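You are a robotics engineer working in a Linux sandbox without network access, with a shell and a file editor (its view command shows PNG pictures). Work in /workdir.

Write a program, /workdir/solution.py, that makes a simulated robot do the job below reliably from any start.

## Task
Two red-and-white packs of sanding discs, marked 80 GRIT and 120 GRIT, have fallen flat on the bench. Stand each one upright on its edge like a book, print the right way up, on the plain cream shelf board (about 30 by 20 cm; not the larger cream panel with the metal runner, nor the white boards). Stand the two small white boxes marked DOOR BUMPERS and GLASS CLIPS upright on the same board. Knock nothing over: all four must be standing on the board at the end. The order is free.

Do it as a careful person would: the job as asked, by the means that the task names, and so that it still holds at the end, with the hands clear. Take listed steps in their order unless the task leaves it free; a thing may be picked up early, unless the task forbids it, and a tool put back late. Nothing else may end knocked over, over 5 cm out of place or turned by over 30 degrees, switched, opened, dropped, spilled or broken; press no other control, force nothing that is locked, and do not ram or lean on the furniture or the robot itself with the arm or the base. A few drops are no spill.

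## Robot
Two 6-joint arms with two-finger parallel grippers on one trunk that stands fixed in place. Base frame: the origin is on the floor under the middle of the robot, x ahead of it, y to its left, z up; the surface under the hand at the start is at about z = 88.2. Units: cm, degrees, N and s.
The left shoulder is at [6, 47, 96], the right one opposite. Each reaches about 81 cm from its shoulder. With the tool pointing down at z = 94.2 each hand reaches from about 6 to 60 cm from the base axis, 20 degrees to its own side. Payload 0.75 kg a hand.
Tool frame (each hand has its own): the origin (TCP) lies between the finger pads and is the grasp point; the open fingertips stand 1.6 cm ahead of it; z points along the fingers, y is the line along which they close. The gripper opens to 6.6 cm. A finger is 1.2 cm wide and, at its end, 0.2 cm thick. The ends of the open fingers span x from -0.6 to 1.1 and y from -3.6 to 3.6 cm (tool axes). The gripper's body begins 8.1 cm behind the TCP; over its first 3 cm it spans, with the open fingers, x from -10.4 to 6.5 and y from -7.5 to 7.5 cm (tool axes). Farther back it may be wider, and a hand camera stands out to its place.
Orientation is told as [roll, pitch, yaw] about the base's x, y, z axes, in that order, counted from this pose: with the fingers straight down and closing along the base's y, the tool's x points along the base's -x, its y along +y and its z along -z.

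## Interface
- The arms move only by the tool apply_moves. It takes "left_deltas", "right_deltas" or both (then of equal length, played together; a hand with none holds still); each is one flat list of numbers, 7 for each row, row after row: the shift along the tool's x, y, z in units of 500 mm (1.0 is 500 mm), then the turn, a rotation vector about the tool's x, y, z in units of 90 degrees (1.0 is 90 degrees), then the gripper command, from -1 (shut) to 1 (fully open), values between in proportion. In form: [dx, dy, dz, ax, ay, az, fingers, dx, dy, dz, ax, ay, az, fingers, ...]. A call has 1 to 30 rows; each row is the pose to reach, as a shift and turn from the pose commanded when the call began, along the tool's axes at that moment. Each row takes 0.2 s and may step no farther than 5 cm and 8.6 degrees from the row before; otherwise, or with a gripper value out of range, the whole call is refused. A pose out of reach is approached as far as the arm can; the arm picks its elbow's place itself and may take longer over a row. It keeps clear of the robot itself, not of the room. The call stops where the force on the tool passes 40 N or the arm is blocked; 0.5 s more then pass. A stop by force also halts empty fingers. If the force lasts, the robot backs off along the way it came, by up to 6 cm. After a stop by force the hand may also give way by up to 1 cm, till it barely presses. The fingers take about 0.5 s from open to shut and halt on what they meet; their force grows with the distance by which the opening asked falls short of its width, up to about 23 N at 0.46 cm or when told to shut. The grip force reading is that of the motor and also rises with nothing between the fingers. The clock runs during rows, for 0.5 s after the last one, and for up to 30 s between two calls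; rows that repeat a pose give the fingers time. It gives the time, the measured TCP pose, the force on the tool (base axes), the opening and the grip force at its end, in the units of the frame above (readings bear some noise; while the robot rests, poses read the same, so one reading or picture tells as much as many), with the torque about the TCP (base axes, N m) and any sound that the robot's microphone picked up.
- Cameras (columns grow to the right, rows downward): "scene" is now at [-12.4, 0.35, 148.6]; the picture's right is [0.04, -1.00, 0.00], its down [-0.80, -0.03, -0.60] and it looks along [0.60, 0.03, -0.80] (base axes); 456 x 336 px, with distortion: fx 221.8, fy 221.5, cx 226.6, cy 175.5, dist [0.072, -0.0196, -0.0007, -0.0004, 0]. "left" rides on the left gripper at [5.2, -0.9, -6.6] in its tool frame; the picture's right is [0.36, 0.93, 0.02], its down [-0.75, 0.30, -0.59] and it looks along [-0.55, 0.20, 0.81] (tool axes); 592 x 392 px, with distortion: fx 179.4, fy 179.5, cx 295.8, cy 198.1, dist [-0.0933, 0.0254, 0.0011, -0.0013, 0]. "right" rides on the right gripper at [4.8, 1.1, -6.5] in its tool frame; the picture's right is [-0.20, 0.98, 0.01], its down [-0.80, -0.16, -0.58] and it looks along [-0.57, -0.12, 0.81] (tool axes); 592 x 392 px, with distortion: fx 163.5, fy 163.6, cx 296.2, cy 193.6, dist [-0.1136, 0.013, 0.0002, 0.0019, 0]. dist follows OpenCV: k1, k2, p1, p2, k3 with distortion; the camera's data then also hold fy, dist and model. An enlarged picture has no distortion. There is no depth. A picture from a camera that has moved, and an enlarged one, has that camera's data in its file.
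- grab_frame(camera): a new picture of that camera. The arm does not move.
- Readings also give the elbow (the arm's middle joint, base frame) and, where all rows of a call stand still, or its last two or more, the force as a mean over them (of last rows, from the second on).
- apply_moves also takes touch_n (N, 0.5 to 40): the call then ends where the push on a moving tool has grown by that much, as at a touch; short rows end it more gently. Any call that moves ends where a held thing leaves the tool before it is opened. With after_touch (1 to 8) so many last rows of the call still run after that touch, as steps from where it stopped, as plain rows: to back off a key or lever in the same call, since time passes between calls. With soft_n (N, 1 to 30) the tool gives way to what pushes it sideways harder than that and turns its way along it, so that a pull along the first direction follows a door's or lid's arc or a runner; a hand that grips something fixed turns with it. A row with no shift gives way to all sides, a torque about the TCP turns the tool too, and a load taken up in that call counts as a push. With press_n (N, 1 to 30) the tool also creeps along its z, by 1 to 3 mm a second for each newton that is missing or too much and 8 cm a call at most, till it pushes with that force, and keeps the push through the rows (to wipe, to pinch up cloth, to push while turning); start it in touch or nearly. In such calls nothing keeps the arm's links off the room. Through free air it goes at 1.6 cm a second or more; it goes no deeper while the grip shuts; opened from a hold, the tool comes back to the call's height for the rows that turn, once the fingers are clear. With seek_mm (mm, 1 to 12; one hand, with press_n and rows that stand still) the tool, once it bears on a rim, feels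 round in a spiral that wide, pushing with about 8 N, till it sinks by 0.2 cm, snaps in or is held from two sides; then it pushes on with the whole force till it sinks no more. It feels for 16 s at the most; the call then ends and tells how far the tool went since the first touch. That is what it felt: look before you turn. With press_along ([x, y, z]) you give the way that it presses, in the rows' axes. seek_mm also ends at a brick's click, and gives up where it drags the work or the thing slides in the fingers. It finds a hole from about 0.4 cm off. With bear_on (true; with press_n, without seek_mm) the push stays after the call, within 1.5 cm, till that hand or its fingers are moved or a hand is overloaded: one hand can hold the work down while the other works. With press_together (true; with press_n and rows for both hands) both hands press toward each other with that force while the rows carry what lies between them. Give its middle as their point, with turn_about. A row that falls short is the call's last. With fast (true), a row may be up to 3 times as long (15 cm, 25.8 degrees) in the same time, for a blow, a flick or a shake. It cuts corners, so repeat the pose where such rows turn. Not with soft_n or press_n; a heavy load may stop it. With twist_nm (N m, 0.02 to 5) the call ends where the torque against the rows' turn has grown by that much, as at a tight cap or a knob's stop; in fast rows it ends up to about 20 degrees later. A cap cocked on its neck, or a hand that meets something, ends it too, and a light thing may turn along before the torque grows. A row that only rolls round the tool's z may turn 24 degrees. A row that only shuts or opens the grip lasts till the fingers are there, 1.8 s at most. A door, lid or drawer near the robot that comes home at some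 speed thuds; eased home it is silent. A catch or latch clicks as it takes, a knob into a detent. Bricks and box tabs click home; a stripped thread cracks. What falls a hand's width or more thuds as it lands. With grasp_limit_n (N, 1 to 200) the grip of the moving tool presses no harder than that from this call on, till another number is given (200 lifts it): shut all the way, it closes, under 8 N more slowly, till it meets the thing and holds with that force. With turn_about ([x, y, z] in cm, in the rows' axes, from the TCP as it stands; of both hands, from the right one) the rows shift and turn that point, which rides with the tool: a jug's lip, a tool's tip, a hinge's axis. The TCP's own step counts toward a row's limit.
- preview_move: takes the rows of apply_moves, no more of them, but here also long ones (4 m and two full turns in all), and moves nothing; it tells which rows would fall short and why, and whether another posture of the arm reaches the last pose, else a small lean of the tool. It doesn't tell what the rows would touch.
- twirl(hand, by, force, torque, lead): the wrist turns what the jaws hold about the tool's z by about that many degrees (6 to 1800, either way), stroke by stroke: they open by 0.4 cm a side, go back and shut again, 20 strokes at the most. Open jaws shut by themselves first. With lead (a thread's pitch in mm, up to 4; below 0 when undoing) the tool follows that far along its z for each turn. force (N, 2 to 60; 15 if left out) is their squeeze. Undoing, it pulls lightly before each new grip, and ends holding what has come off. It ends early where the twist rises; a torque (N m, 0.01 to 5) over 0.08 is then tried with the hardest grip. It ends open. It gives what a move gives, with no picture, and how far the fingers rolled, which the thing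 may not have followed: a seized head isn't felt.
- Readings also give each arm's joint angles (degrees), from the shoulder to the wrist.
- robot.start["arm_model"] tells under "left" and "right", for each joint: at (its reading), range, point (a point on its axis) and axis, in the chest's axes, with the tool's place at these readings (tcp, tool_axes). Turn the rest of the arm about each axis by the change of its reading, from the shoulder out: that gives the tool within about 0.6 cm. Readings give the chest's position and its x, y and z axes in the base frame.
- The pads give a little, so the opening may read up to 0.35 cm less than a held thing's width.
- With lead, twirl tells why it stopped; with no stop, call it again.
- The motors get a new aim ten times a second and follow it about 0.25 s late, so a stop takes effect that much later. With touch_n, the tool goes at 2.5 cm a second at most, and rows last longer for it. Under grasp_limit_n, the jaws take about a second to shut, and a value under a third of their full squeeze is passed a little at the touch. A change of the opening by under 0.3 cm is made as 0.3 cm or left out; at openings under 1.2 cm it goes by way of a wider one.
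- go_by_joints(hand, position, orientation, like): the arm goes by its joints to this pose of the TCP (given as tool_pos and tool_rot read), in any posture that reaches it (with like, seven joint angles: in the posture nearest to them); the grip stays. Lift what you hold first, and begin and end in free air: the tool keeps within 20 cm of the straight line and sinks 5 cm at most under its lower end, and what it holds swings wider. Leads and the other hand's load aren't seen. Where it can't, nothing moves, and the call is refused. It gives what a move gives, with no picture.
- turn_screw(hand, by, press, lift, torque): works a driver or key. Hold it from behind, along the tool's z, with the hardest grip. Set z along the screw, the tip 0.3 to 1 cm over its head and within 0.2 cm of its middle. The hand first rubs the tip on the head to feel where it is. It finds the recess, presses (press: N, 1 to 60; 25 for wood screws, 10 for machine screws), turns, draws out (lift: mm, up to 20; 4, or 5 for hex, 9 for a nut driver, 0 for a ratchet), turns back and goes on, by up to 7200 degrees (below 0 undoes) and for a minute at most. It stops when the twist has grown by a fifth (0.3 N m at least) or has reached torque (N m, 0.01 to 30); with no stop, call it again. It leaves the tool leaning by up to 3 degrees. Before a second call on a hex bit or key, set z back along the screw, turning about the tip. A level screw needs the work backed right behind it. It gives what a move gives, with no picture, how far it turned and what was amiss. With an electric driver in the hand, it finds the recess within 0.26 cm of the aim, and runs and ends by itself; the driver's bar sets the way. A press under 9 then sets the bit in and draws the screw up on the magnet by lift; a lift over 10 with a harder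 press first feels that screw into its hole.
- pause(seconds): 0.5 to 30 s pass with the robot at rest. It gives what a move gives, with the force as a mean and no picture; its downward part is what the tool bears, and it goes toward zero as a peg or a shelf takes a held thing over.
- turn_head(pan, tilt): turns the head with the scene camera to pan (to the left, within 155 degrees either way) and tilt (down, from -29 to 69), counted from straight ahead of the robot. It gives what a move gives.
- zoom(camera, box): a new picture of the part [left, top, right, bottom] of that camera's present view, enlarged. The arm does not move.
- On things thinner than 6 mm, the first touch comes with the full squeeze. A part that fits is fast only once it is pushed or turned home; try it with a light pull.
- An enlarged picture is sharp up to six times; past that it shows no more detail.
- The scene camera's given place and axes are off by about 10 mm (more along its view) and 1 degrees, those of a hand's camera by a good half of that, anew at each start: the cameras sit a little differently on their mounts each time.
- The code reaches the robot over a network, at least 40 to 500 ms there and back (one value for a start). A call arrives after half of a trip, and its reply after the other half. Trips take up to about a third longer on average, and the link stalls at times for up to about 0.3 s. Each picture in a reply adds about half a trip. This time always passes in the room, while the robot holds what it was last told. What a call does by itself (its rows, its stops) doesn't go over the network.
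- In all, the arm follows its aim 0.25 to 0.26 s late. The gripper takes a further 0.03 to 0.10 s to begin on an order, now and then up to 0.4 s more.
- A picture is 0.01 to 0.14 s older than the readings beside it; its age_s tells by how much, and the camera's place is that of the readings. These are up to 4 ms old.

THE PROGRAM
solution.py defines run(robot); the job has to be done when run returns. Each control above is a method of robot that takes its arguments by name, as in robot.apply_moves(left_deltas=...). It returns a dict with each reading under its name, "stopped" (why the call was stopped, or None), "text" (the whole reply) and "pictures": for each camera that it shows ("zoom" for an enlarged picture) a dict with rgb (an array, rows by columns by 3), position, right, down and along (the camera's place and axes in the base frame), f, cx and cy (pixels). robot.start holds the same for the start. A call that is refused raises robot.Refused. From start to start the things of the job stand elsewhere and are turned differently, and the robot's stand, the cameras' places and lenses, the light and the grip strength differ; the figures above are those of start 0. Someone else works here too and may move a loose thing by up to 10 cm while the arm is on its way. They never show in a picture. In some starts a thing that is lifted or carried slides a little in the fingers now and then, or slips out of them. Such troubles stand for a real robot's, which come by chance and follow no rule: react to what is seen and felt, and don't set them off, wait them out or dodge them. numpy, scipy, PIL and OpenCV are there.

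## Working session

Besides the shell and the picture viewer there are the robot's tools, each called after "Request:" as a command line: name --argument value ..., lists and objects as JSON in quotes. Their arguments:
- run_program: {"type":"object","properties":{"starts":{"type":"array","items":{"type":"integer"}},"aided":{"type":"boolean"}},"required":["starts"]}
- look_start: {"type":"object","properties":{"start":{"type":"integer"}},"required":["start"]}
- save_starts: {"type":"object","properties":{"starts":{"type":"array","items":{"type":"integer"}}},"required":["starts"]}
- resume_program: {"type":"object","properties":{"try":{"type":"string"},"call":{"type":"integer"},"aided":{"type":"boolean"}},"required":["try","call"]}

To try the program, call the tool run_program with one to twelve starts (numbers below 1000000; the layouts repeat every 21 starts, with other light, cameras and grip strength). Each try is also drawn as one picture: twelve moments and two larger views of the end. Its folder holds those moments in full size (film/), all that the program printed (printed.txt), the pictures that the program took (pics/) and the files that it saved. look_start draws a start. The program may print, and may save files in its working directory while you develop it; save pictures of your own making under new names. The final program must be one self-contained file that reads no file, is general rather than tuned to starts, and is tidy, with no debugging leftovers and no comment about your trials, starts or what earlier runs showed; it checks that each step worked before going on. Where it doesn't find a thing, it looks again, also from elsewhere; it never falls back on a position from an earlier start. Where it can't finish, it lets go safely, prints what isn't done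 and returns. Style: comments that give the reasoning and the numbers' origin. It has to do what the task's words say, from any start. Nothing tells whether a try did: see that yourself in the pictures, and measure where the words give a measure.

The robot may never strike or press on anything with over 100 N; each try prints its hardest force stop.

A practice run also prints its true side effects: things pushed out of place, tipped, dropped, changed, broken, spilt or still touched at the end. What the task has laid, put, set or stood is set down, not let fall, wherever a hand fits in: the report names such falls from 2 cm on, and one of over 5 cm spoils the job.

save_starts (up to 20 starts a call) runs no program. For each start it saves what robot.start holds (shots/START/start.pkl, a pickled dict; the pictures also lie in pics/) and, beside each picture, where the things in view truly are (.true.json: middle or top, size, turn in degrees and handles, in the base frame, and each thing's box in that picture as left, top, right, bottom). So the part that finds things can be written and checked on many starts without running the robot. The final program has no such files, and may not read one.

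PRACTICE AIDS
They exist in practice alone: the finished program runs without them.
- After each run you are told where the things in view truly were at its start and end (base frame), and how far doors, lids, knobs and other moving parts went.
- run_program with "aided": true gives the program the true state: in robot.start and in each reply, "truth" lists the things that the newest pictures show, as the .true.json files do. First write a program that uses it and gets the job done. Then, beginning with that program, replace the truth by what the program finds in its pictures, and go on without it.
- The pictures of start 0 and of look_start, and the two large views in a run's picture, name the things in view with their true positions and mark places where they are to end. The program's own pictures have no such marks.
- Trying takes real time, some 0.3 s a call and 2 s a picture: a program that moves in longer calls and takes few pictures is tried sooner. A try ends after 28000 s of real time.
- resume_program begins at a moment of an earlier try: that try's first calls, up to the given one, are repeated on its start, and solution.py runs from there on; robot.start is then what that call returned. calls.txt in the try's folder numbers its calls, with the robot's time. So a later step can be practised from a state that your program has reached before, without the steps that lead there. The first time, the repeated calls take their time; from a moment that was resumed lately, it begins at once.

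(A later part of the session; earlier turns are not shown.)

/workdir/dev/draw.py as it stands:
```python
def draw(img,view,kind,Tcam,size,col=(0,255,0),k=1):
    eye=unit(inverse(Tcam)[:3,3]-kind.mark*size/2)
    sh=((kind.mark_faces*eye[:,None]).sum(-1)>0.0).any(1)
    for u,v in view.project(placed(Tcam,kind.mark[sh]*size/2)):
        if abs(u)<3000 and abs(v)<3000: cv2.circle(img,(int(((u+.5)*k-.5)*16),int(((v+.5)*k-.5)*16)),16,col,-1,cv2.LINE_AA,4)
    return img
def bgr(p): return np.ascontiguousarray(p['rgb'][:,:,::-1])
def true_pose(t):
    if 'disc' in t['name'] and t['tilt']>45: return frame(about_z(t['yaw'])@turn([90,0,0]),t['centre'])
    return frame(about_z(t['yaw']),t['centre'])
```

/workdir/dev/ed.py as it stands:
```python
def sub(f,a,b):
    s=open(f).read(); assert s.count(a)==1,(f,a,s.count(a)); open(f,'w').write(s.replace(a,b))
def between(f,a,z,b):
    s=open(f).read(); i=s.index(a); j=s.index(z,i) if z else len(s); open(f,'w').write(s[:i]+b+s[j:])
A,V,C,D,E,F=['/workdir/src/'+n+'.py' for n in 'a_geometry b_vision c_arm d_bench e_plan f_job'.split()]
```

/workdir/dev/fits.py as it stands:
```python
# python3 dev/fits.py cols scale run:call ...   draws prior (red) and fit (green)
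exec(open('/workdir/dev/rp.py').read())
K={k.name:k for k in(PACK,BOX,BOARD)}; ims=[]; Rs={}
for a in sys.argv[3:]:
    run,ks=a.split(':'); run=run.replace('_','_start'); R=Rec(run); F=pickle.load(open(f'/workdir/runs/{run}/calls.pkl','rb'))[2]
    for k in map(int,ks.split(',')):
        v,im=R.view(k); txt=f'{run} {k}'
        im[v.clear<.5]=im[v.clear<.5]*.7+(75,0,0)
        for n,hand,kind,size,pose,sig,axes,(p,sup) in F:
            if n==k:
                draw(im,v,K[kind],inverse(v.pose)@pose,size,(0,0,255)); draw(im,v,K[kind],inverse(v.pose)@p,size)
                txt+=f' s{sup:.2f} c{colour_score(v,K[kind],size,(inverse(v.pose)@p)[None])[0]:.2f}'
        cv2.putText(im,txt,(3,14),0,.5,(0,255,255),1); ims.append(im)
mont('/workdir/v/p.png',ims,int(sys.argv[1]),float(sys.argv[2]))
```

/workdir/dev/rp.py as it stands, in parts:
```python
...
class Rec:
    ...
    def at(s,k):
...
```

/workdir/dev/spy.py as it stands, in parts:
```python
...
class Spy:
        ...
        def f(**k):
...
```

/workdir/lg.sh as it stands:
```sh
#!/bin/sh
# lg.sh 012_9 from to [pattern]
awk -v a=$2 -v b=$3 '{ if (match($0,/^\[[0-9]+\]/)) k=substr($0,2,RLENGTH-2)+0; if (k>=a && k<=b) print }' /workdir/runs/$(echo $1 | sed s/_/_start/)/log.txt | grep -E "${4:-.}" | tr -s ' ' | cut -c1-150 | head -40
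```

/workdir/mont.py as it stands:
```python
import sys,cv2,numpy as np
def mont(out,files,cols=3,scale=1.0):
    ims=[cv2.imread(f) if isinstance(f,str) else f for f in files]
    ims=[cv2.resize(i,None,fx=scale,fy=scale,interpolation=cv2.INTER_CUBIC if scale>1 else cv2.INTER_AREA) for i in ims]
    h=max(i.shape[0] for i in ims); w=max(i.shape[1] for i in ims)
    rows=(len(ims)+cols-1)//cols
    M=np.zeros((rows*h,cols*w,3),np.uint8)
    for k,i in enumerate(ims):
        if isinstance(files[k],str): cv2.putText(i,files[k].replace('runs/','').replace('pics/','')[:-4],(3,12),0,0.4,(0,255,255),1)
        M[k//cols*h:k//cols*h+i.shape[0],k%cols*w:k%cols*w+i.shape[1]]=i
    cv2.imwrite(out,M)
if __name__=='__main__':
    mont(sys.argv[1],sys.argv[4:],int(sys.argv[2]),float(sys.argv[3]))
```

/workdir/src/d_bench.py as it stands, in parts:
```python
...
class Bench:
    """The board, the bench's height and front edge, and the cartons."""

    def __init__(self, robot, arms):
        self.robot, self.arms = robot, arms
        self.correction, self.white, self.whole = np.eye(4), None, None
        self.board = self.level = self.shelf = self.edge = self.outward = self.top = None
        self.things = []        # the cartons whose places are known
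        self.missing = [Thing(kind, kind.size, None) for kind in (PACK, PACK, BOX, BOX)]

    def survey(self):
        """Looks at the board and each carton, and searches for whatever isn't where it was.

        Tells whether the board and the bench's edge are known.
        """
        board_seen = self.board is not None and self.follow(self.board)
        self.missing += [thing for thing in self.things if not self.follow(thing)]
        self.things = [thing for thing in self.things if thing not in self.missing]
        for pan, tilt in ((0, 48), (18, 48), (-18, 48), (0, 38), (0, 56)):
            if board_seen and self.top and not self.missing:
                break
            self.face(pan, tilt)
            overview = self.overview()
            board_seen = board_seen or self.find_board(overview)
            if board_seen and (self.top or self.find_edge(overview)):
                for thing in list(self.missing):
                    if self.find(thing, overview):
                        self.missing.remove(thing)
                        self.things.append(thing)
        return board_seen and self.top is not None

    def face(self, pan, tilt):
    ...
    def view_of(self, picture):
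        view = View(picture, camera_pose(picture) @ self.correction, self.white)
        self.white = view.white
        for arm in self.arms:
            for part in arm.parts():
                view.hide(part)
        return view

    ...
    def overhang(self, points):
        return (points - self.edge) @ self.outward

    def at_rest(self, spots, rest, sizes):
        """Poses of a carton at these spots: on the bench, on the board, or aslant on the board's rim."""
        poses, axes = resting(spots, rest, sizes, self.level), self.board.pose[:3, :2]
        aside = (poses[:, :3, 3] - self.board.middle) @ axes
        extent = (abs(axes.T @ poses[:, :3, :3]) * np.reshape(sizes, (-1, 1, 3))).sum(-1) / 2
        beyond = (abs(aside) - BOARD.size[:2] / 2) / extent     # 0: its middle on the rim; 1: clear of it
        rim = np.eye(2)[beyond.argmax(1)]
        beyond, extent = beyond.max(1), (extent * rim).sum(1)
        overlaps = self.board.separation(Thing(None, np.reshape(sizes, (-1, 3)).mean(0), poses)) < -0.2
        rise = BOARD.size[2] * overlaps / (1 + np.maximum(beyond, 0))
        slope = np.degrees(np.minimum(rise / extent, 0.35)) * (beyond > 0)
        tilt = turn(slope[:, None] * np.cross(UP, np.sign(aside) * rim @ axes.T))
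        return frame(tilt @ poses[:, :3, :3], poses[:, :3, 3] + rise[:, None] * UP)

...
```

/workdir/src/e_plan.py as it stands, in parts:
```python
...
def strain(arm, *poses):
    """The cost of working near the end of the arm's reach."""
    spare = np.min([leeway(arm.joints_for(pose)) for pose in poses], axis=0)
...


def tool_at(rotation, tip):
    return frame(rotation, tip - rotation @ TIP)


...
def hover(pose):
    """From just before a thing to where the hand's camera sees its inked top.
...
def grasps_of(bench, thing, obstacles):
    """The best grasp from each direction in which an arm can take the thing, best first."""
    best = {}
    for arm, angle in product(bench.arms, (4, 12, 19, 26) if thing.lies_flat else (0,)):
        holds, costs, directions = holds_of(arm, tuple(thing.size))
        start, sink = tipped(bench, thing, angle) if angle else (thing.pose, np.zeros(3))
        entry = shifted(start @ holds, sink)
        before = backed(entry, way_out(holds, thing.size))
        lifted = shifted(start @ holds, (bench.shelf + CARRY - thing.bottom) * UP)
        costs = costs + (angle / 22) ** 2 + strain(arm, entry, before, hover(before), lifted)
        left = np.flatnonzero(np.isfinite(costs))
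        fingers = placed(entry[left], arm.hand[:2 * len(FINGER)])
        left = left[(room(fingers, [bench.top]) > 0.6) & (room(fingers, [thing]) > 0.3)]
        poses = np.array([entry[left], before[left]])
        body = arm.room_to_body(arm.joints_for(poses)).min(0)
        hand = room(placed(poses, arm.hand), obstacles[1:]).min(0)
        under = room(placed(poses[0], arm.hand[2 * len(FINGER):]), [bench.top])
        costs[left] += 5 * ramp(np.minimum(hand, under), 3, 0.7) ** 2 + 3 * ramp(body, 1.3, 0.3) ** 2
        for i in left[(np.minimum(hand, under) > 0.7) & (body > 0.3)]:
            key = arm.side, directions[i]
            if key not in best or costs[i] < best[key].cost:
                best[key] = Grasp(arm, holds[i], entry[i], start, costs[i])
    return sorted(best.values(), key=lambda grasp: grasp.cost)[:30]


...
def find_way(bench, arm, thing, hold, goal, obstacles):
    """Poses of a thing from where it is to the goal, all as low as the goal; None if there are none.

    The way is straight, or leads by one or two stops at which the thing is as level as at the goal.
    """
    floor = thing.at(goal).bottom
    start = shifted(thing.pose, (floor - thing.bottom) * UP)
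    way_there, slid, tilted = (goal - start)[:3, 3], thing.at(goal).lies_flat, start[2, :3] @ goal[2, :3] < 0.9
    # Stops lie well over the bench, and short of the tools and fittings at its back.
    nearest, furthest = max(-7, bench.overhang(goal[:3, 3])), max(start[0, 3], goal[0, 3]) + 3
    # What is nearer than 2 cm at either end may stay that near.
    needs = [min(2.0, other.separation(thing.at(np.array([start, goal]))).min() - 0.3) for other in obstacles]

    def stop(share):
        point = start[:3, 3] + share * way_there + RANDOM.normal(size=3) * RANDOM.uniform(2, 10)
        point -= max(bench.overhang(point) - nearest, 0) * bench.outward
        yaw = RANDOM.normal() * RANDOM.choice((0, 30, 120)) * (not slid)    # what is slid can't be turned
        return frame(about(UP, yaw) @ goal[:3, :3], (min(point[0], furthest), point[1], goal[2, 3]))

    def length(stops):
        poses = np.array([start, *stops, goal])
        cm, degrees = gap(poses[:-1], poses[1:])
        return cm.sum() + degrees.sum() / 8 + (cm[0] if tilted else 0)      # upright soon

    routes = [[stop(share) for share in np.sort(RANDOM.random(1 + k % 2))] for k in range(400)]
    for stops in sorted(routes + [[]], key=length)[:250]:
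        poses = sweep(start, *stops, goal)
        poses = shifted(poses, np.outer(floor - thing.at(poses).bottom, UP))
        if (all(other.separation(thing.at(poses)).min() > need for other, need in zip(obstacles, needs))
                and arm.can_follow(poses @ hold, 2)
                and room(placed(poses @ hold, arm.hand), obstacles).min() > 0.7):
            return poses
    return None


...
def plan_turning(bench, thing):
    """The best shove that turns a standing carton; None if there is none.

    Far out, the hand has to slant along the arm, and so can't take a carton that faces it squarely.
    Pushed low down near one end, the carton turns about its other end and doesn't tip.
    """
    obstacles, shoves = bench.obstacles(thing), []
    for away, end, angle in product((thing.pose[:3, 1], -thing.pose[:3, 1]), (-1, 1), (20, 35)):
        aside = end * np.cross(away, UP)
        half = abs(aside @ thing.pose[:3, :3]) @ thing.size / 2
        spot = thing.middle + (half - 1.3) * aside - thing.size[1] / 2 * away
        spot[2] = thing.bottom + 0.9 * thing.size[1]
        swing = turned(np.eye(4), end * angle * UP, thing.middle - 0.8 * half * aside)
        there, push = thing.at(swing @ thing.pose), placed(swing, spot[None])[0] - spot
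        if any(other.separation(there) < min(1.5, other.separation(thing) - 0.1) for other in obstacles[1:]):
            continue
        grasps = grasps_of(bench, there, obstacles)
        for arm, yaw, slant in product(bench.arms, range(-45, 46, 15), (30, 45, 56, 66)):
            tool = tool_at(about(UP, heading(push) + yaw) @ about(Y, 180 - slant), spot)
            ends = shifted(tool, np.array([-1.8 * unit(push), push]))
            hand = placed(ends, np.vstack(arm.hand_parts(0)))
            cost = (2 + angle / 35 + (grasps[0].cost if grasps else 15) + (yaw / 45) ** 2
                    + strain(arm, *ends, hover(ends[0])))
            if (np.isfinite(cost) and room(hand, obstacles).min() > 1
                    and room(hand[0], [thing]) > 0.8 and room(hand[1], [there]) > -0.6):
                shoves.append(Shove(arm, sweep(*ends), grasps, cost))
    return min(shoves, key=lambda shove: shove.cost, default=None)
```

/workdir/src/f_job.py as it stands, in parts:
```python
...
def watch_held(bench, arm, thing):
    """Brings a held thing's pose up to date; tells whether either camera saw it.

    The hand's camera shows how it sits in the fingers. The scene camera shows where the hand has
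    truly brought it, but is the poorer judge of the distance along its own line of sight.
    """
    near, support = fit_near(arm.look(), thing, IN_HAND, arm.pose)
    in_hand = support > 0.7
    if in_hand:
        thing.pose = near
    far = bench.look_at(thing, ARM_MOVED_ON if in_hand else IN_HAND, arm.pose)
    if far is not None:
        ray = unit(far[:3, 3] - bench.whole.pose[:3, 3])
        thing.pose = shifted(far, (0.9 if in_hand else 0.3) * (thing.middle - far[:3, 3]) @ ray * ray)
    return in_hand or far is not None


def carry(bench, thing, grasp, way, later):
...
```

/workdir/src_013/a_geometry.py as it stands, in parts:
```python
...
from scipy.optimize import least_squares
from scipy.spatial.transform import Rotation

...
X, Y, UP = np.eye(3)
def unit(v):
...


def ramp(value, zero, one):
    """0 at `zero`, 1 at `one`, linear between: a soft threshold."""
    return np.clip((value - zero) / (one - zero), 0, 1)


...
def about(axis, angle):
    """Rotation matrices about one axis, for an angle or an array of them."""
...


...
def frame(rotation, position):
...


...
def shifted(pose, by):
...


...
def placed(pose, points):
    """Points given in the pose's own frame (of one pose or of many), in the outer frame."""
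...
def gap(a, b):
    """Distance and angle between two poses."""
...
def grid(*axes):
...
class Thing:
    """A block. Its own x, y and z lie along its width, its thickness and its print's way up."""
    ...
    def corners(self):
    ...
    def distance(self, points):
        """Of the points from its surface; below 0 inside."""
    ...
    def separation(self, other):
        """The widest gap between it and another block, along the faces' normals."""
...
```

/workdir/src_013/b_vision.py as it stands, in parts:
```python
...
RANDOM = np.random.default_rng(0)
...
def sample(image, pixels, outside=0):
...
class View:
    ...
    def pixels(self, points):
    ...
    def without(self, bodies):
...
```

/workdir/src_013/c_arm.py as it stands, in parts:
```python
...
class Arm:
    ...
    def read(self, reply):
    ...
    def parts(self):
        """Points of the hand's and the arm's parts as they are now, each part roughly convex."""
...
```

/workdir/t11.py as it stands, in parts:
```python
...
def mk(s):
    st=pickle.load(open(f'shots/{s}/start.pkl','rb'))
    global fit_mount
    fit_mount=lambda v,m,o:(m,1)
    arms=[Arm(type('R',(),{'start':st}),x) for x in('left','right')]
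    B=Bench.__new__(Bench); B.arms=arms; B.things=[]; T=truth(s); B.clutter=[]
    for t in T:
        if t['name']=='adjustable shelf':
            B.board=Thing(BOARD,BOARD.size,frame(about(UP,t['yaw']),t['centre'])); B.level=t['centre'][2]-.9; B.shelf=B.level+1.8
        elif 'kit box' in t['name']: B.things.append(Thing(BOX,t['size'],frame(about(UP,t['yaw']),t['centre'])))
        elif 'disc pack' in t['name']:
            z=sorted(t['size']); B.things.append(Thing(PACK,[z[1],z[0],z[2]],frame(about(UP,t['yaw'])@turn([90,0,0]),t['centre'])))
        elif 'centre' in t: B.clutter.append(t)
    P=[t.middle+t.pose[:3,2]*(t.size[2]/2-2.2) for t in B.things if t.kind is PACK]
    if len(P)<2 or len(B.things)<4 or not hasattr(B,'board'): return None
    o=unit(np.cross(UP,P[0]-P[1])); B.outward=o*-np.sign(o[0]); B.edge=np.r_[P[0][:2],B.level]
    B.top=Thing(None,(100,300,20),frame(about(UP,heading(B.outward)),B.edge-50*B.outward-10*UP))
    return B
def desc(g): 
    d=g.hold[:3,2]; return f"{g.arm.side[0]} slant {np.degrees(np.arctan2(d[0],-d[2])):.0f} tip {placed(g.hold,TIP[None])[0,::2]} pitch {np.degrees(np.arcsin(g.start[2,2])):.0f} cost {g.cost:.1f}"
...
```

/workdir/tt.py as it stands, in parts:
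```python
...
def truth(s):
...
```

```bash
cd /workdir && cp -r src src_015 && cat > br.sh <<'EOF'
#!/bin/sh
cd /workdir; python3 dev/brief.py "$@" | sed -E 's/held-s\[0\.0,[^]]*\]/hs0/g; s/held-h\[0\.[0-7],[^]]*\]/hh-/g; s/low:scene small look_at\/sight [0-9.]+@[0-9]+ //g; s/the commanded pose is now the measured one//g' | grep -v '^ *Done' | cut -c1-1100
EOF
chmod +x br.sh; ./br.sh runs/015_start*; ./lg.sh 015_60 140 175 'fit_near|find|move|grip|TROU|#' | head -24
```

```text
== 015_start43 | small:l,-49,c1.2@12 hh-@28 held-s[1.0,-0.6,0.2,-1.8,-0.6,-0.5,-0.9]@29 replan | small:r,-14,c0.1@53 slide@91 | pack:l,-21,c1.8@108 | pack:r,14,c3.2@149 held-h[0.8,0.2,1.3,0.3,3.7,-0.1,-0.4]@165 real 525 cpu 19
== 015_start49 | small:l,-63,c5.5@12 | small:r,49,c1.2@52 hs0@68 hs0@73 slide@91 | pack:l,-28,c2.6@109 slide@151 | pack:l,35,c2.9@169 hh-@186 hs0@187 real 599 cpu 29
== 015_start56 | small:l,28,c0.4@12 | small:r,-21,c0.2@51 hh-@67 replan slide@91 | pack:r,-28,c3.1@108 hs0@125 held-s[1.0,-1.1,-0.3,0.8,-2.4,-0.5,0.6]@130 low:scene pack look_at/follow 0.73@145 slide@148 low:scene pack look_at/follow 0.74@162 | pack:r,7,c2.6@165 low:scene pack look_at/follow 0.72@201 real 473 cpu 28
== 015_start58 | small:r,-49,c1.3@12 hs0@29 hs0@34 | small:l,35,c0.6@52 held-h[0.9,-0.1,0.2,-4.6,-1.5,-1.0,0.1]@67 replan slide@90 low:hand pack sight/g 0.18@95 low:scene pack look_at/sight 0.00@96 !sight it has been moved@96 low:scene pack look_at/follow 0.00@101 slide@108 | pack:r,35,c3.4@125 held-h[0.8,-0.1,0.2,-1.2,0.5,0.4,-0.3]@141 replan slide@164 | pack:l,-21,c2.5@181 real 545 cpu 37
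== 015_start59 | small:l,63,c2.1@12 | small:r,-42,c0.9@58 hs0@81 slide@99 | pack:r,35,c2.8@116 slide@158 | pack:l,-14,c2.1@176 real 555 cpu 28
== 015_start60 push@12 low:scene small look_at/follow 0.36@30 push@34 | small:l,-56,c1.7@52 hh-@67 held-s[0.9,0.2,0.9,-4.4,2.1,-6.3,0.7]@68 replan hh-@72 | small:r,35,c0.6@92 slide@132 | pack:r,-28,c2.4@150 # 165 row 7 (right hand): the held thing left the tool;  [] !advance it has slipped out of the fingers@165 | pack:r,-14,c1.2@174 held-s[0.9,-1.2,-0.1,0.0,2.2,0.3,1.8]@196 slide@216 | pack:r,14,c1.4@233 held-h[0.8,1.3,-0.1,-0.2,1.7,0.1,-1.5]@249 held-s[0.9,-0.9,-0.3,-1.4,0.8,12.4,-2.1]@250 replan held-s[0.9,-1.4,0.3,-0.1,0.2,1.2,1.2]@261 replan held-s[0.9,-1.7,0.4,0.1,0.1,1.1,1.0]@266 real 681 cpu 31
== 015_start61 | small:l,-35,c0.6@12 hh-@28 hh-@33 hs0@34 | small:r,21,c0.2@52 | pack:l,-28,c3.5@92 slide@132 | pack:r,14,c1.8@150 real 551 cpu 22
== 015_start62 | small:l,28,c0.4@12 | small:r,21,c0.2@51 held-h[0.8,0.1,-0.1,-3.3,3.5,0.9,0.2]@66 replan slide@94 | pack:r,21,c1.7@112 slide@153 | pack:l,7,c1.6@172 real 577 cpu 30
[142] move [ 0.58 -0.08 0.05] [-0.9 -1.3 -0.2] F [13.7, -9.1, 9.9] w 6.58 q [-47. 5. 108. 2. 65. -43.]
[143] move [ 0.02 0.01 -0.89] [ 0.3 0.2 -0. ] F [-0.9, 0.8, -9.6] w 6.58 q [-47. 4. 105. 2. 70. -43.]
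[146] fit_near scene shelf look_at/follow support 0.99 [0. 0. 0.] [-0. -0. -0.]
[147] fit_near scene pack look_at/follow support 0.99 [ 0.68 -0.02 -0. ] [0. 0. 0.2]
[148] fit_near scene pack look_at/follow support 0.98 [ 0. 0. -0.] [ 0. 0. -0.]
[149] fit_near scene small look_at/follow support 0.98 [-0.01 0. 0.01] [ 0. -0. -0.]
[150] fit_near scene small look_at/follow support 0.99 [ 0. -0. 0.] [ 0. -0. -0.]
[153] fit_near hand pack sight/g support 0.86 [-0.97 -1.13 -0.1 ] [0.3 1.1 3.4]
[154] fit_near scene pack look_at/sight support 0.97 [ 0. 0. -0.] [-0. 0. -0.1]
[155] move [ 0.09 -0.04 0.12] [ 0.1 0. -0.2] F [-2.0, 4.2, 4.0] w 6.58 q [ 90. 42. 84. -107. 50. 42.]
[156] fit_near hand pack sight/g support 0.86 [-0.11 0.32 -0.42] [-0.7 0.1 0.4]
[157] fit_near scene pack look_at/sight support 0.98 [ 0.01 0.01 -0. ] [-0. 0. -0.]
[162] move [-0.01 0.08 0.15] [ 0.2 0.3 -0.1] F [-0.1, 12.9, -8.9] w 6.58 q [ 87. 47. 74. -103. 46. 34.]
[163] grip F [0.5, 12.5, -0.5] w 3.02
[164] move [-0.04 0.11 -0.34] [-0.1 0.4 -0.2] F [-0.9, -3.5, -10.4] w 3.22 q [ 87. 43. 72. -98. 45. 27.]
 # 165 apply_moves stopped in row 7 (right hand): the held thing left the tool; the commanded pose is now the measured one []
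[165] TROUBLE in play the arm was stopped
[165] TROUBLE in advance it has slipped out of the fingers
[169] grip F [-6.2, 3.3, -9.8] w 6.58
[170] fit_near scene shelf look_at/follow support 0.99 [-0. -0. 0.] [-0. -0. 0.]
[171] fit_near scene pack look_at/follow support 1.00 [-1.89 0.63 0. ] [0. 0. 5.5]
[172] fit_near scene pack look_at/follow support 0.98 [ 0. -0.01 -0. ] [-0. -0. -0.]
[173] fit_near scene small look_at/follow support 0.97 [-0.01 0. 0.01] [ 0. -0. 0.]
[174] fit_near scene small look_at/follow support 0.99 [0. 0. 0.] [ 0. -0. 0.]
```

View /workdir/runs/015_start60/film.png

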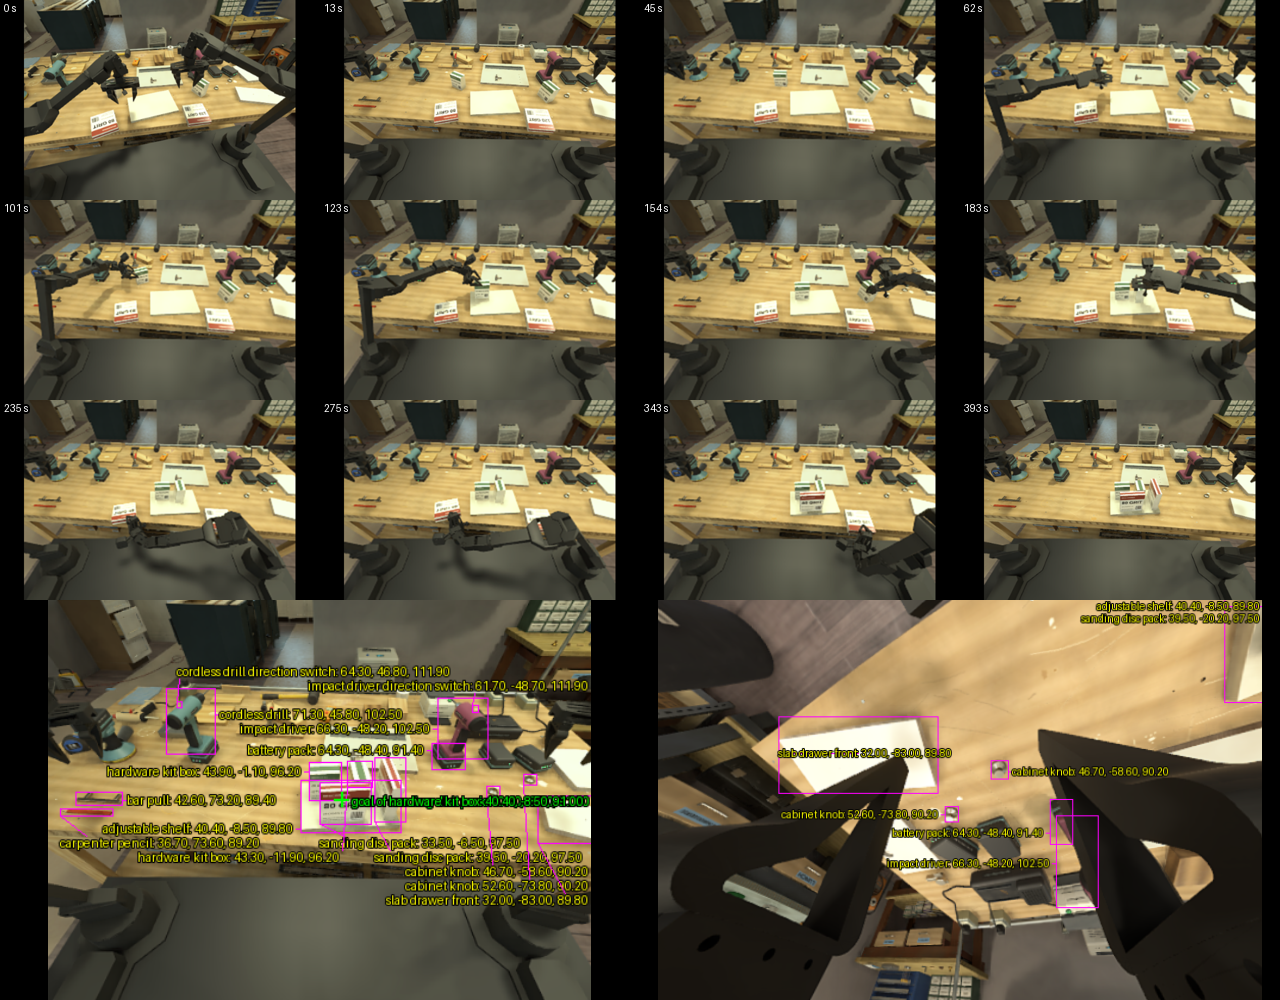

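```bash
cd /workdir && ./lg.sh 015_60 130 270 '> ' ; ./lg.sh 015_60 10 52 '> |find'; python3 dev/fits.py 5 0.7 015_60:30,67,68,147,171,249,250,261,266 015_56:145
```

```text
[132] > slide <pack [33.44 19.98 89.45] yaw -78.6 up [-0. 1. 0.]> <left [-2.83 0.25 0. ] cost 1.9>
[150] > take <pack [31.29 20.2 89.45] yaw -78.4 up [-0. 1. 0.]> <right slant -28 tip [0. 4.52] pitch 12 cost 2.4>
[174] > take <pack [30.52 17.62 89.45] yaw -74.8 up [-0. 1. 0.]> <right slant -14 tip [0. 3.72] pitch 12 cost 1.2>
[199] > set_down right <pack [35.66 -7.17 99.52] yaw -87.0 up [0. 0. 1.]>
[216] > slide <pack [ 27.46 -33.59 89.45] yaw -95.0 up [ 0. 1. -0.]> <right [-1.5 0.13 0. ] cost 2.3>
[233] > take <pack [ 26.43 -33.44 89.45] yaw -95.0 up [ 0. 1. -0.]> <right slant 14 tip [0. 3.7] pitch 12 cost 1.4>
[267] > set_down right <pack [ 41.25 -21.29 99.52] yaw 3.0 up [ 0. -0. 1.]>
[10] find True<pack [ 27.46 -33.59 89.47] yaw -95.0 up [ 0. 1. -0.]>[13.27 2.95 13.8 ]
[11] find True<small [ 46.39 -44.76 93.52] yaw 21.7 up [-0. -0. 1.]>[ 9.13 5.02 11.05]
[12] find True<small [58.26 14.96 93.55] yaw 58.2 up [ 0. -0. 1.]>[ 9.09 5.07 11.11]
[12] > push_round <small [58.26 14.96 93.55] yaw 58.2 up [ 0. -0. 1.]> <left [ 5.12 -3.52 0. ] cost 6.8>
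[34] find True<small [60.99 13.32 93.55] yaw 86.4 up [-0. -0. 1.]>[ 9.1 5.07 11.11]
[34] > push_round <small [60.99 13.32 93.55] yaw 86.4 up [-0. -0. 1.]> <left [ 6.18 -0.68 0. ] cost 4.2>
[52] > take <small [64.24 13.12 93.55] yaw 113.0 up [ 0. -0. 1.]> <left slant -56 tip [0.74 0.56] pitch 90 cost 1.7>
```

View /workdir/v/p.png

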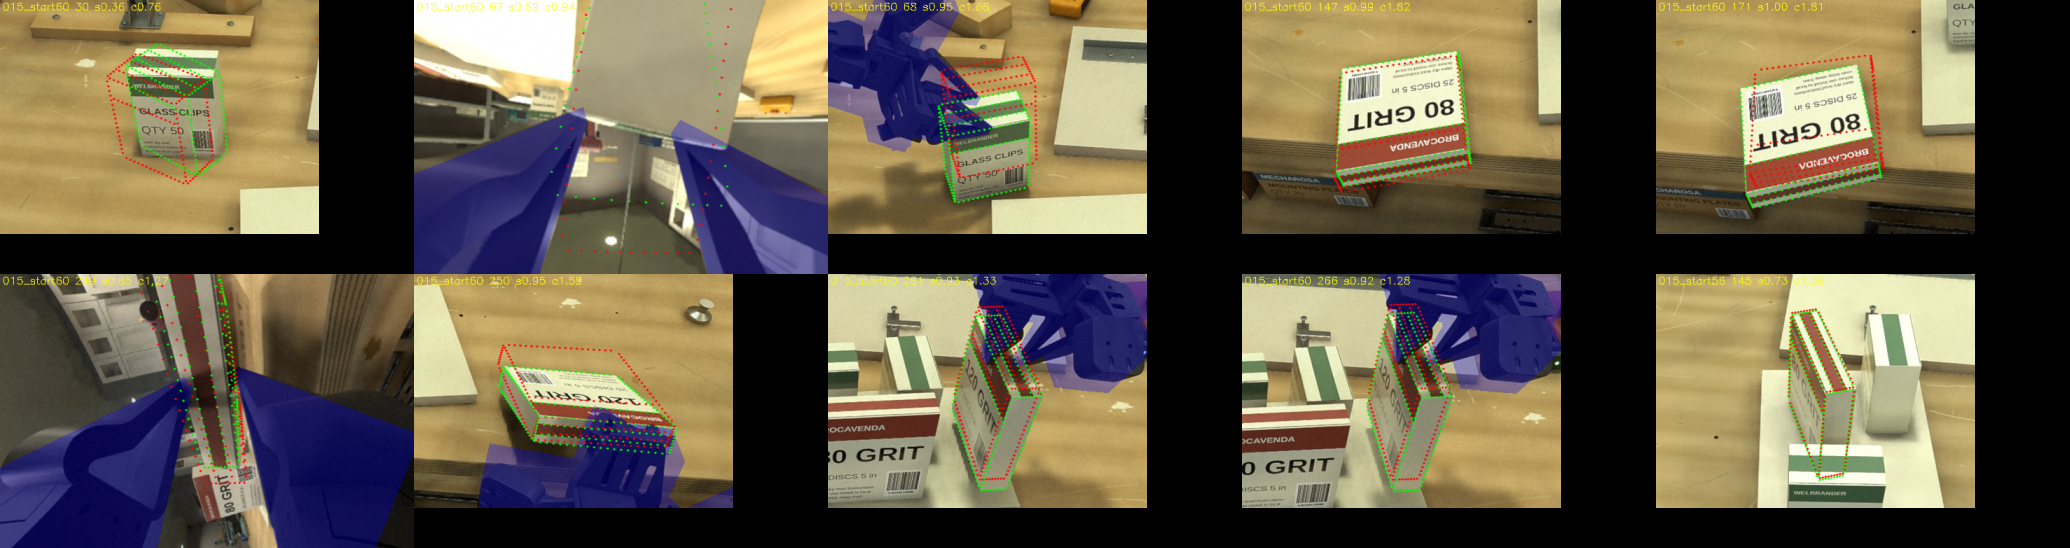

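```bash
cd /workdir && cat > dev/clutter.py <<'EOF'
# least distance of hand and arm from the other things on the bench, along all commanded rows
exec(open('/workdir/dev/rp.py').read())
from tt import truth
for d in sys.argv[1:]:
    run=d[5:]; s=int(run.split('start')[1])%21; R=Rec(run); O={}
    for t in truth(s)+(truth(s+21) if s<19 else []):
        if 'centre' in t and 'size' in t and not any(w in t['name'] for w in('kit box','disc pack','adjustable')):
            O[t['name'],round(t['centre'][1])]=Thing(None,t['size'],frame(about(UP,t.get('yaw',0)),t['centre']))
    B,arms=R.at(len(R.calls)); best=(99,); low=99
    for i,c in enumerate(R.calls,1):
        if c['rows'] is None: continue
        a=arms[c['side']=='right']; a.__dict__.update(c['state']); a.offset=np.zeros(3)
        for q in c['rows'][::2]:
            a.joints=q; P=np.vstack(a.parts())
            for k,o in O.items(): best=min(best,(round(float(o.distance(P).min()),1),k[0],i,c['stack'][-3:-1]))
    print(run,len(O),best)
EOF
python3 dev/clutter.py runs/013_* runs/014_start4[2568] runs/014_start5* runs/015_* 2>&1 | cut -c1-110
```

```text
013_start44 0 (99,)
013_start47 0 (99,)
013_start50 0 (99,)
013_start51 0 (99,)
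013_start53 10 (3.0, 'cabinet side panel', 21, ['follow', 'g'])
013_start57 0 (99,)
014_start42 2 (7.5, 'cabinet side panel', 253, ['follow', 'g'])
014_start45 0 (99,)
014_start46 1 (8.6, 'cabinet side panel', 79, ['follow', 'g'])
014_start48 1 (19.9, 'impact driver', 93, ['follow', 'g'])
014_start52 0 (99,)
014_start54 1 (2.8, 'impact driver', 55, ['follow', 'g'])
014_start55 0 (99,)
015_start43 2 (6.9, 'cabinet side panel', 65, ['grip', 'g'])
015_start49 0 (99,)
015_start56 1 (10.8, 'impact driver', 58, ['follow', 'g'])
015_start58 0 (99,)
015_start59 0 (99,)
015_start60 9 (6.2, 'cordless drill', 56, ['follow', 'g'])
015_start61 2 (10.6, 'cabinet side panel', 64, ['follow', 'g'])
015_start62 0 (99,)
```

```bash
cd /workdir && cat > /tmp/e5.py <<'EOF'
exec(open('/workdir/dev/ed.py').read())
sub(E,'''        costs[left] += 5 * ramp(np.minimum(hand, under), 3, 0.7) ** 2 + 3 * ramp(body, 1.3, 0.3) ** 2
''','''        # Tall tools stand at the back of the bench, so the hand had better not stick out behind the thing.
        behind = placed(poses, arm.hand)[..., 0].max((0, 2)) - thing.corners[:, 0].max()
        costs[left] += (5 * ramp(np.minimum(hand, under), 3, 0.7) ** 2 + 3 * ramp(body, 1.3, 0.3) ** 2
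                        + 3 * ramp(behind, 1, 7))
''')
between(E,"    The way is straight, or leads by one or two stops","    for stops in sorted(",'''    The way is straight, or leads by one or two stops at which the thing is as level as at the goal.
    What is carried from the bench's edge may first go inward, just as it is.
    """
    floor = thing.at(goal).bottom
    start = shifted(thing.pose, (floor - thing.bottom) * UP)
    way_there, slid = (goal - start)[:3, 3], thing.at(goal).lies_flat
    # Stops lie well over the bench, and short of the tools and fittings at its back.
    nearest, furthest = max(-7, bench.overhang(goal[:3, 3])), max(start[0, 3], goal[0, 3]) + 5
    # What is nearer than 2 cm at either end may stay that near.
    needs = [min(2.0, other.separation(thing.at(np.array([start, goal]))).min() - 0.3) for other in obstacles]

    def stop(share):
        point = start[:3, 3] + share * way_there + RANDOM.normal(size=3) * RANDOM.uniform(2, 10)
        point -= max(bench.overhang(point) - nearest, 0) * bench.outward
        yaw = RANDOM.normal() * RANDOM.choice((0, 30, 120)) * (not slid)    # what is slid can't be turned
        return frame(about(UP, yaw) @ goal[:3, :3], (min(point[0], furthest), point[1], goal[2, 3]))

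    def length(stops):
        # A stretch counts more while the thing isn't yet upright, and where a slip would take it off the bench.
        poses = np.array([start, *stops, goal])
        cm, degrees = gap(poses[:-1], poses[1:])
        tilted = poses[:-1, 2, :3] @ goal[2, :3] < 0.9
        risk = 1.5 * ramp(bench.overhang(poses[:, :3, 3]), -8, -2) * (not slid)
        return (cm + degrees / 8) @ (1 + risk[:-1] + risk[1:]) + cm @ tilted

    routes = [[]] + [[stop(share) for share in np.sort(RANDOM.random(1 + k % 2))] for k in range(400)]
    inward = bench.overhang(thing.middle) + 7
    if inward > 1 and not slid:
        routes += [[shifted(start, -inward * bench.outward), *stops] for stops in routes[:200]]
''')
sub(E,"sorted(routes + [[]], key=length)[:250]","sorted(routes, key=length)[:2 * len(routes) // 3]")
sub(F,'''        thing.pose = shifted(far, (0.9 if in_hand else 0.3) * (thing.middle - far[:3, 3]) @ ray * ray)
''','''        thing.pose = shifted(far, (0.9 if in_hand else 0.3) * (thing.middle - far[:3, 3]) @ ray * ray)
        if in_hand:
            arm.offset += thing.middle - near[:3, 3]
''')
s=open('/workdir/dev/clutter.py').read()
s=s.replace("for d in sys.argv[1:]:","""DR={2:(71.4,50.8,2),8:(75.9,52.5,-8),9:(71.9,61.7,-2),11:(69.5,41.6,-7),15:(75.2,62,1),0:(65,55.6,-2),3:(78.8,52.7,-8),6:(67.2,52.9,-3),7:(79.5,61,0),10:(71.7,62,-3),12:(67,46,-4),13:(64.1,53.8,0),1:(75.2,47,-10),16:(67.3,63.3,1),17:(71.4,62.2,-1),18:(71.3,45.8,-8),19:(66.1,50.7,-4),20:(64.9,54.7,-3)}
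IM={8:(70.5,-41.5,6),11:(66,-52.5,7),0:(69.1,-38.4,12),3:(74.4,-41.3,6),6:(69.6,-41.2,11),7:(71.1,-33.9,4),10:(74.5,-32.5,5),12:(69,-48.1,10),13:(72,-39.9,14),1:(66.9,-46.7,4),18:(66.3,-48.2,6),19:(66.9,-43.4,10),20:(67.4,-39.4,11)}
SZ={t['name']:t['size'] for s in range(40) for t in truth(s) if 'size' in t}; print(SZ['impact driver'],SZ['cordless drill'])
for d in sys.argv[1:]:""").replace("    B,arms=R.at","""    z=[t['centre'][2] for t in truth(s) if 'adjustable' in t['name']][0]+12.75
    for T,n in((DR,'cordless drill'),(IM,'impact driver')):
        if s in T: O[n,0]=Thing(None,SZ[n],frame(about(UP,T[s][2]),(*T[s][:2],z)))
    B,arms=R.at""").replace("c['stack'][-3:-1]","[x for x in c['stack'] if x!='g'][-3:-2]")
open('/workdir/dev/clutter.py','w').write(s)
EOF
python3 /tmp/e5.py; (python3 dev/clutter.py runs/013_* runs/014_start4[2568] runs/014_start5* runs/015_* 2>&1 | cut -c1-110 > /tmp/c.txt;  OMP_NUM_THREADS=1 python3 t11.py v/a.png 0 1 2 3 4 5 6 7 8 > /tmp/a.txt 2>&1 ) & OMP_NUM_THREADS=1 python3 t11.py v/b.png 9 10 11 12 13 14 15 16 17 18 19 20 > /tmp/b.txt 2>&1; wait; cat /tmp/c.txt; cat /tmp/a.txt /tmp/b.txt | grep -v slide | sed -E 's/^(== [0-9]+).*/\1/' | tr '\n' ' ' | tr -s ' '
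```

```text
[18.0, 6.2, 17.1] [26.0, 6.2, 17.1]
013_start44 1 (17.9, 'cordless drill', 13, ['swing_to'])
013_start47 0 (99,)
013_start50 2 (14.7, 'cordless drill', 17, ['move'])
013_start51 1 (18.9, 'cordless drill', 17, ['move'])
013_start53 12 (3.0, 'cabinet side panel', 21, ['move'])
013_start57 1 (1.3, 'cordless drill', 59, ['step_to'])
014_start42 4 (7.5, 'cabinet side panel', 253, ['step_to'])
014_start45 2 (15.0, 'cordless drill', 23, ['step_to'])
014_start46 1 (8.6, 'cabinet side panel', 79, ['step_to'])
014_start48 3 (14.1, 'cordless drill', 16, ['move'])
014_start52 2 (18.5, 'impact driver', 67, ['take'])
014_start54 3 (2.8, 'impact driver', 55, ['move'])
014_start55 2 (11.3, 'impact driver', 66, ['step_to'])
015_start43 4 (6.9, 'cabinet side panel', 65, ['take'])
015_start49 2 (18.5, 'impact driver', 64, ['take'])
015_start56 1 (10.8, 'impact driver', 58, ['step_to'])
015_start58 1 (12.6, 'cordless drill', 56, ['move'])
015_start59 1 (10.8, 'cordless drill', 16, ['move'])
015_start60 11 (6.2, 'cordless drill', 56, ['move'])
015_start61 4 (10.6, 'cabinet side panel', 64, ['step_to'])
015_start62 2 (3.8, 'impact driver', 55, ['move'])
== 0 == 1 == 2 push [ 1.7 -4. 0. ] 7.5 [] == 3 == 4 == 5 push [ 4.2 -4.3 0. ] 4.6 [] pack [ 27.6 -20.5] 30 r slant 28 tip [0. 4.5] pitch 26 cost 4.3 spare 8.0 n 53 101.0 gap [3.7 3.7 7.4] margin 1.2 t [0.8 0.2] == 6 == 7 small [75.9 24.5] 12 l slant 70 tip [-1.4 1.3] pitch 90 cost 3.7 spare 12.0 n 25 98.0 gap [] margin 2.0 t [6.8 1.2] == 8 push [ 3.9 -1.7 0. ] 3.6 [] == 9 push [ 4.8 -3.3 0. ] 4.7 [] == 10 == 11 push [ 4.2 -0.5 0. ] 7.3 [] small [63. 3.] 13 l slant 70 tip [-1.4 1.3] pitch 90 cost 4.0 spare 11.0 n 27 97.0 gap [] margin 2.7 t [4.9 1.1] pack [ 28.3 -41.2] 8 r slant 0 tip [-1.3 4.6] pitch 26 cost 4.1 spare 20.0 n 34 100.0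 gap [5. 5.] margin 2.8 t [4. 0.2] pack [26.9 15.1] 30 r slant -28 tip [1.3 3.8] pitch 26 cost 3.8 spare 3.0 n 26 100.0 gap [ 5. 5. 18.8] margin 2.8 t [0.8 0.2] == 12 == 13 == 14 == 15 pack [ 41.6 -22.9] 30 l slant 42 tip [-3.6 3.4] pitch 12 cost 6.2 spare 4.0 n 29 99.0 gap [4.5 4.3] margin 1.4 t [2.7 1.1] == 16 == 17 == 18 push [ 5.5 -2.9 0. ] 6.5 [] == 19 == 20 
```

View /workdir/v/b.png

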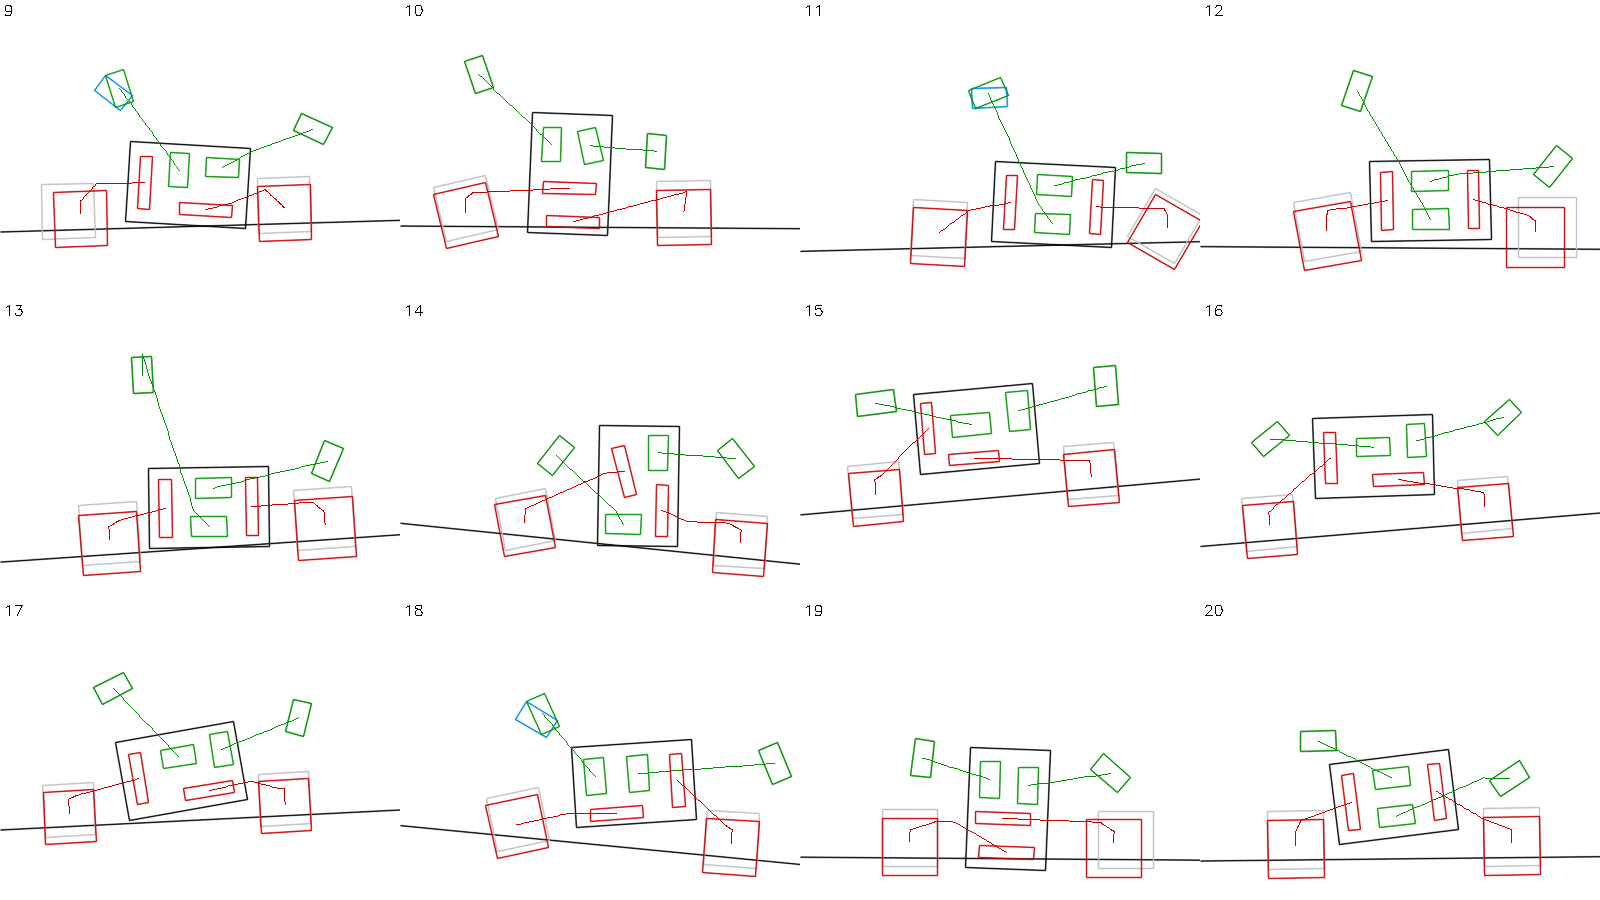

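```bash
cd /workdir && cat > /tmp/e6.py <<'EOF'
exec(open('/workdir/dev/ed.py').read())
sub(E,'''        # Tall tools stand at the back of the bench, so the hand had better not stick out behind the thing.
        behind = placed(poses, arm.hand)[..., 0].max((0, 2)) - thing.corners[:, 0].max()
''','')
sub(E,"+ 3 * ramp(behind, 1, 7))","+ near_tools(bench, placed(poses, arm.hand[::3])).max(0))")
sub(E,"+ strain(arm, *ends, hover(ends[0])))","+ strain(arm, *ends, hover(ends[0])) + near_tools(bench, hand).max())")
sub(E,"max(start[0, 3], goal[0, 3]) + 5","max(start[0, 3], goal[0, 3]) + 3")
sub(E,'''def tool_at(''','''def near_tools(bench, points):
    """The cost of bringing each set of points near a power tool, whose body juts 3 cm beyond its foot."""
    return 12 * ramp(bench.tools.query(points[..., :2], distance_upper_bound=8)[0].min(-1), 8, 2) ** 2


def tool_at(''')
sub(A,"from scipy.spatial.transform","from scipy.spatial import cKDTree\nfrom scipy.spatial.transform")
sub(D,"self.board = self.level = self.shelf = self.edge = self.outward = self.top = None","self.board = self.level = self.shelf = self.edge = self.outward = self.top = self.tools = None")
sub(D,'''                        self.things.append(thing)
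''','''                        self.things.append(thing)
                self.find_tools()
''')
sub(D,'''    def at_rest(self''','''    def find_tools(self):
        """The spots of the bench that show black, as the power tools' feet do. Shadows are far lighter."""
        view = self.whole.without(thing.corners for thing in self.things)
        black = ((view.light < -1.5) * view.clear).astype(np.float32)
        spots = grid(np.arange(20, 95), np.arange(-80, 81), (self.level,))
        covered = sample(cv2.morphologyEx(black, cv2.MORPH_OPEN, np.ones((4, 4))), view.pixels(spots)) > 0.5
        self.tools = cKDTree(spots[covered & (self.overhang(spots) < -3), :2])

    def at_rest(self''')
sub(D,'''"""The board, the bench's height and front edge, and the cartons."""''','''"""The board, the bench's height and front edge, the tools that stand on it, and the cartons."""''')
sub('/workdir/t11.py',"    return B\n","    B.tools=cKDTree(pickle.load(open('tools.pkl','rb'))[s%21])\n    return B\n")
EOF
python3 /tmp/e6.py; cat > t22.py <<'EOF'
exec(open('dev/rp.py').read())
exec(open('dev/clutter.py').read().split('\n',2)[2].split('SZ=')[0])
ims=[]; out={}
for d in sorted(glob.glob('runs/01[345]_*'),key=lambda d:int(d[-2:])):
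    R=Rec(d[5:]); s=int(d[-2:])%21
    if s in out: continue
    k=[i for i,c in enumerate(R.calls,1) if c['name']=='grab_frame'][0]; B,_=R.at(12); p=R.calls[k-1]['reply']['pictures']['scene']; B.whole=B.view_of(p)
    F=pickle.load(open(d+'/calls.pkl','rb'))[2]; bp=[f[4] for f in F if f[2]=='shelf board'][0]; B.level=bp[2,3]-.9; B.things=[]
    T=truth(s); P=[np.array(t['centre']) for t in T if 'disc pack' in t['name']]; o=unit(np.cross(UP,P[0]-P[1])); B.outward=o*-np.sign(o[0]); B.edge=P[0]+4*B.outward
    B.find_tools(); off=(np.array([t['centre'] for t in T if 'adjustable' in t['name']][0])-bp[:3,3])[:2]; out[s]=B.tools.data+off
    im=cv2.resize(bgr(p),None,fx=1,fy=1)
    for q in B.whole.pixels(np.c_[B.tools.data,np.full(B.tools.n,B.level)]): cv2.circle(im,tuple(int(x) for x in q),0,(0,255,0))
    ims.append(im[60:240]); tr=cKDTree(out[s])
    print(s,B.tools.n,[round(tr.query(np.array(T_[s][:2])-h*about(UP,T_[s][2])[:2,0])[0],1) for T_,h in((DR,13),(IM,9)) if s in T_],end='; ')
pickle.dump(out,open('tools.pkl','wb')); mont('v/p.png',ims,4,1)
print(cKDTree(np.zeros((0,2))).query(np.zeros((2,0,3,2)),distance_upper_bound=8)[0].shape, cKDTree(np.zeros((0,2))).query(np.zeros((2,2)),distance_upper_bound=8)[0])
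EOF
python3 t22.py
```

```text
0 391 [2.7, 3.2]; 1 315 [15.2, 12.8]; 2 177 [5.5]; 3 273 [4.2, 12.9]; 4 274 []; 5 338 []; 6 393 [4.1, 12.9]; 7 310 [17.4, 6.8]; 8 328 [16.5, 12.6]; 9 167 [15.6]; 10 187 [15.0, 13.6]; 11 333 [13.9, 13.4]; 12 301 [14.0, 13.5]; 13 331 [14.9, 13.2]; 14 323 []; 15 72 [16.1]; 16 127 [14.5]; 17 158 [17.1]; 18 310 [16.9, 12.3]; 19 341 [14.5, 13.4]; 20 351 [14.8, 12.3]; (2, 0, 3) [inf inf]
```

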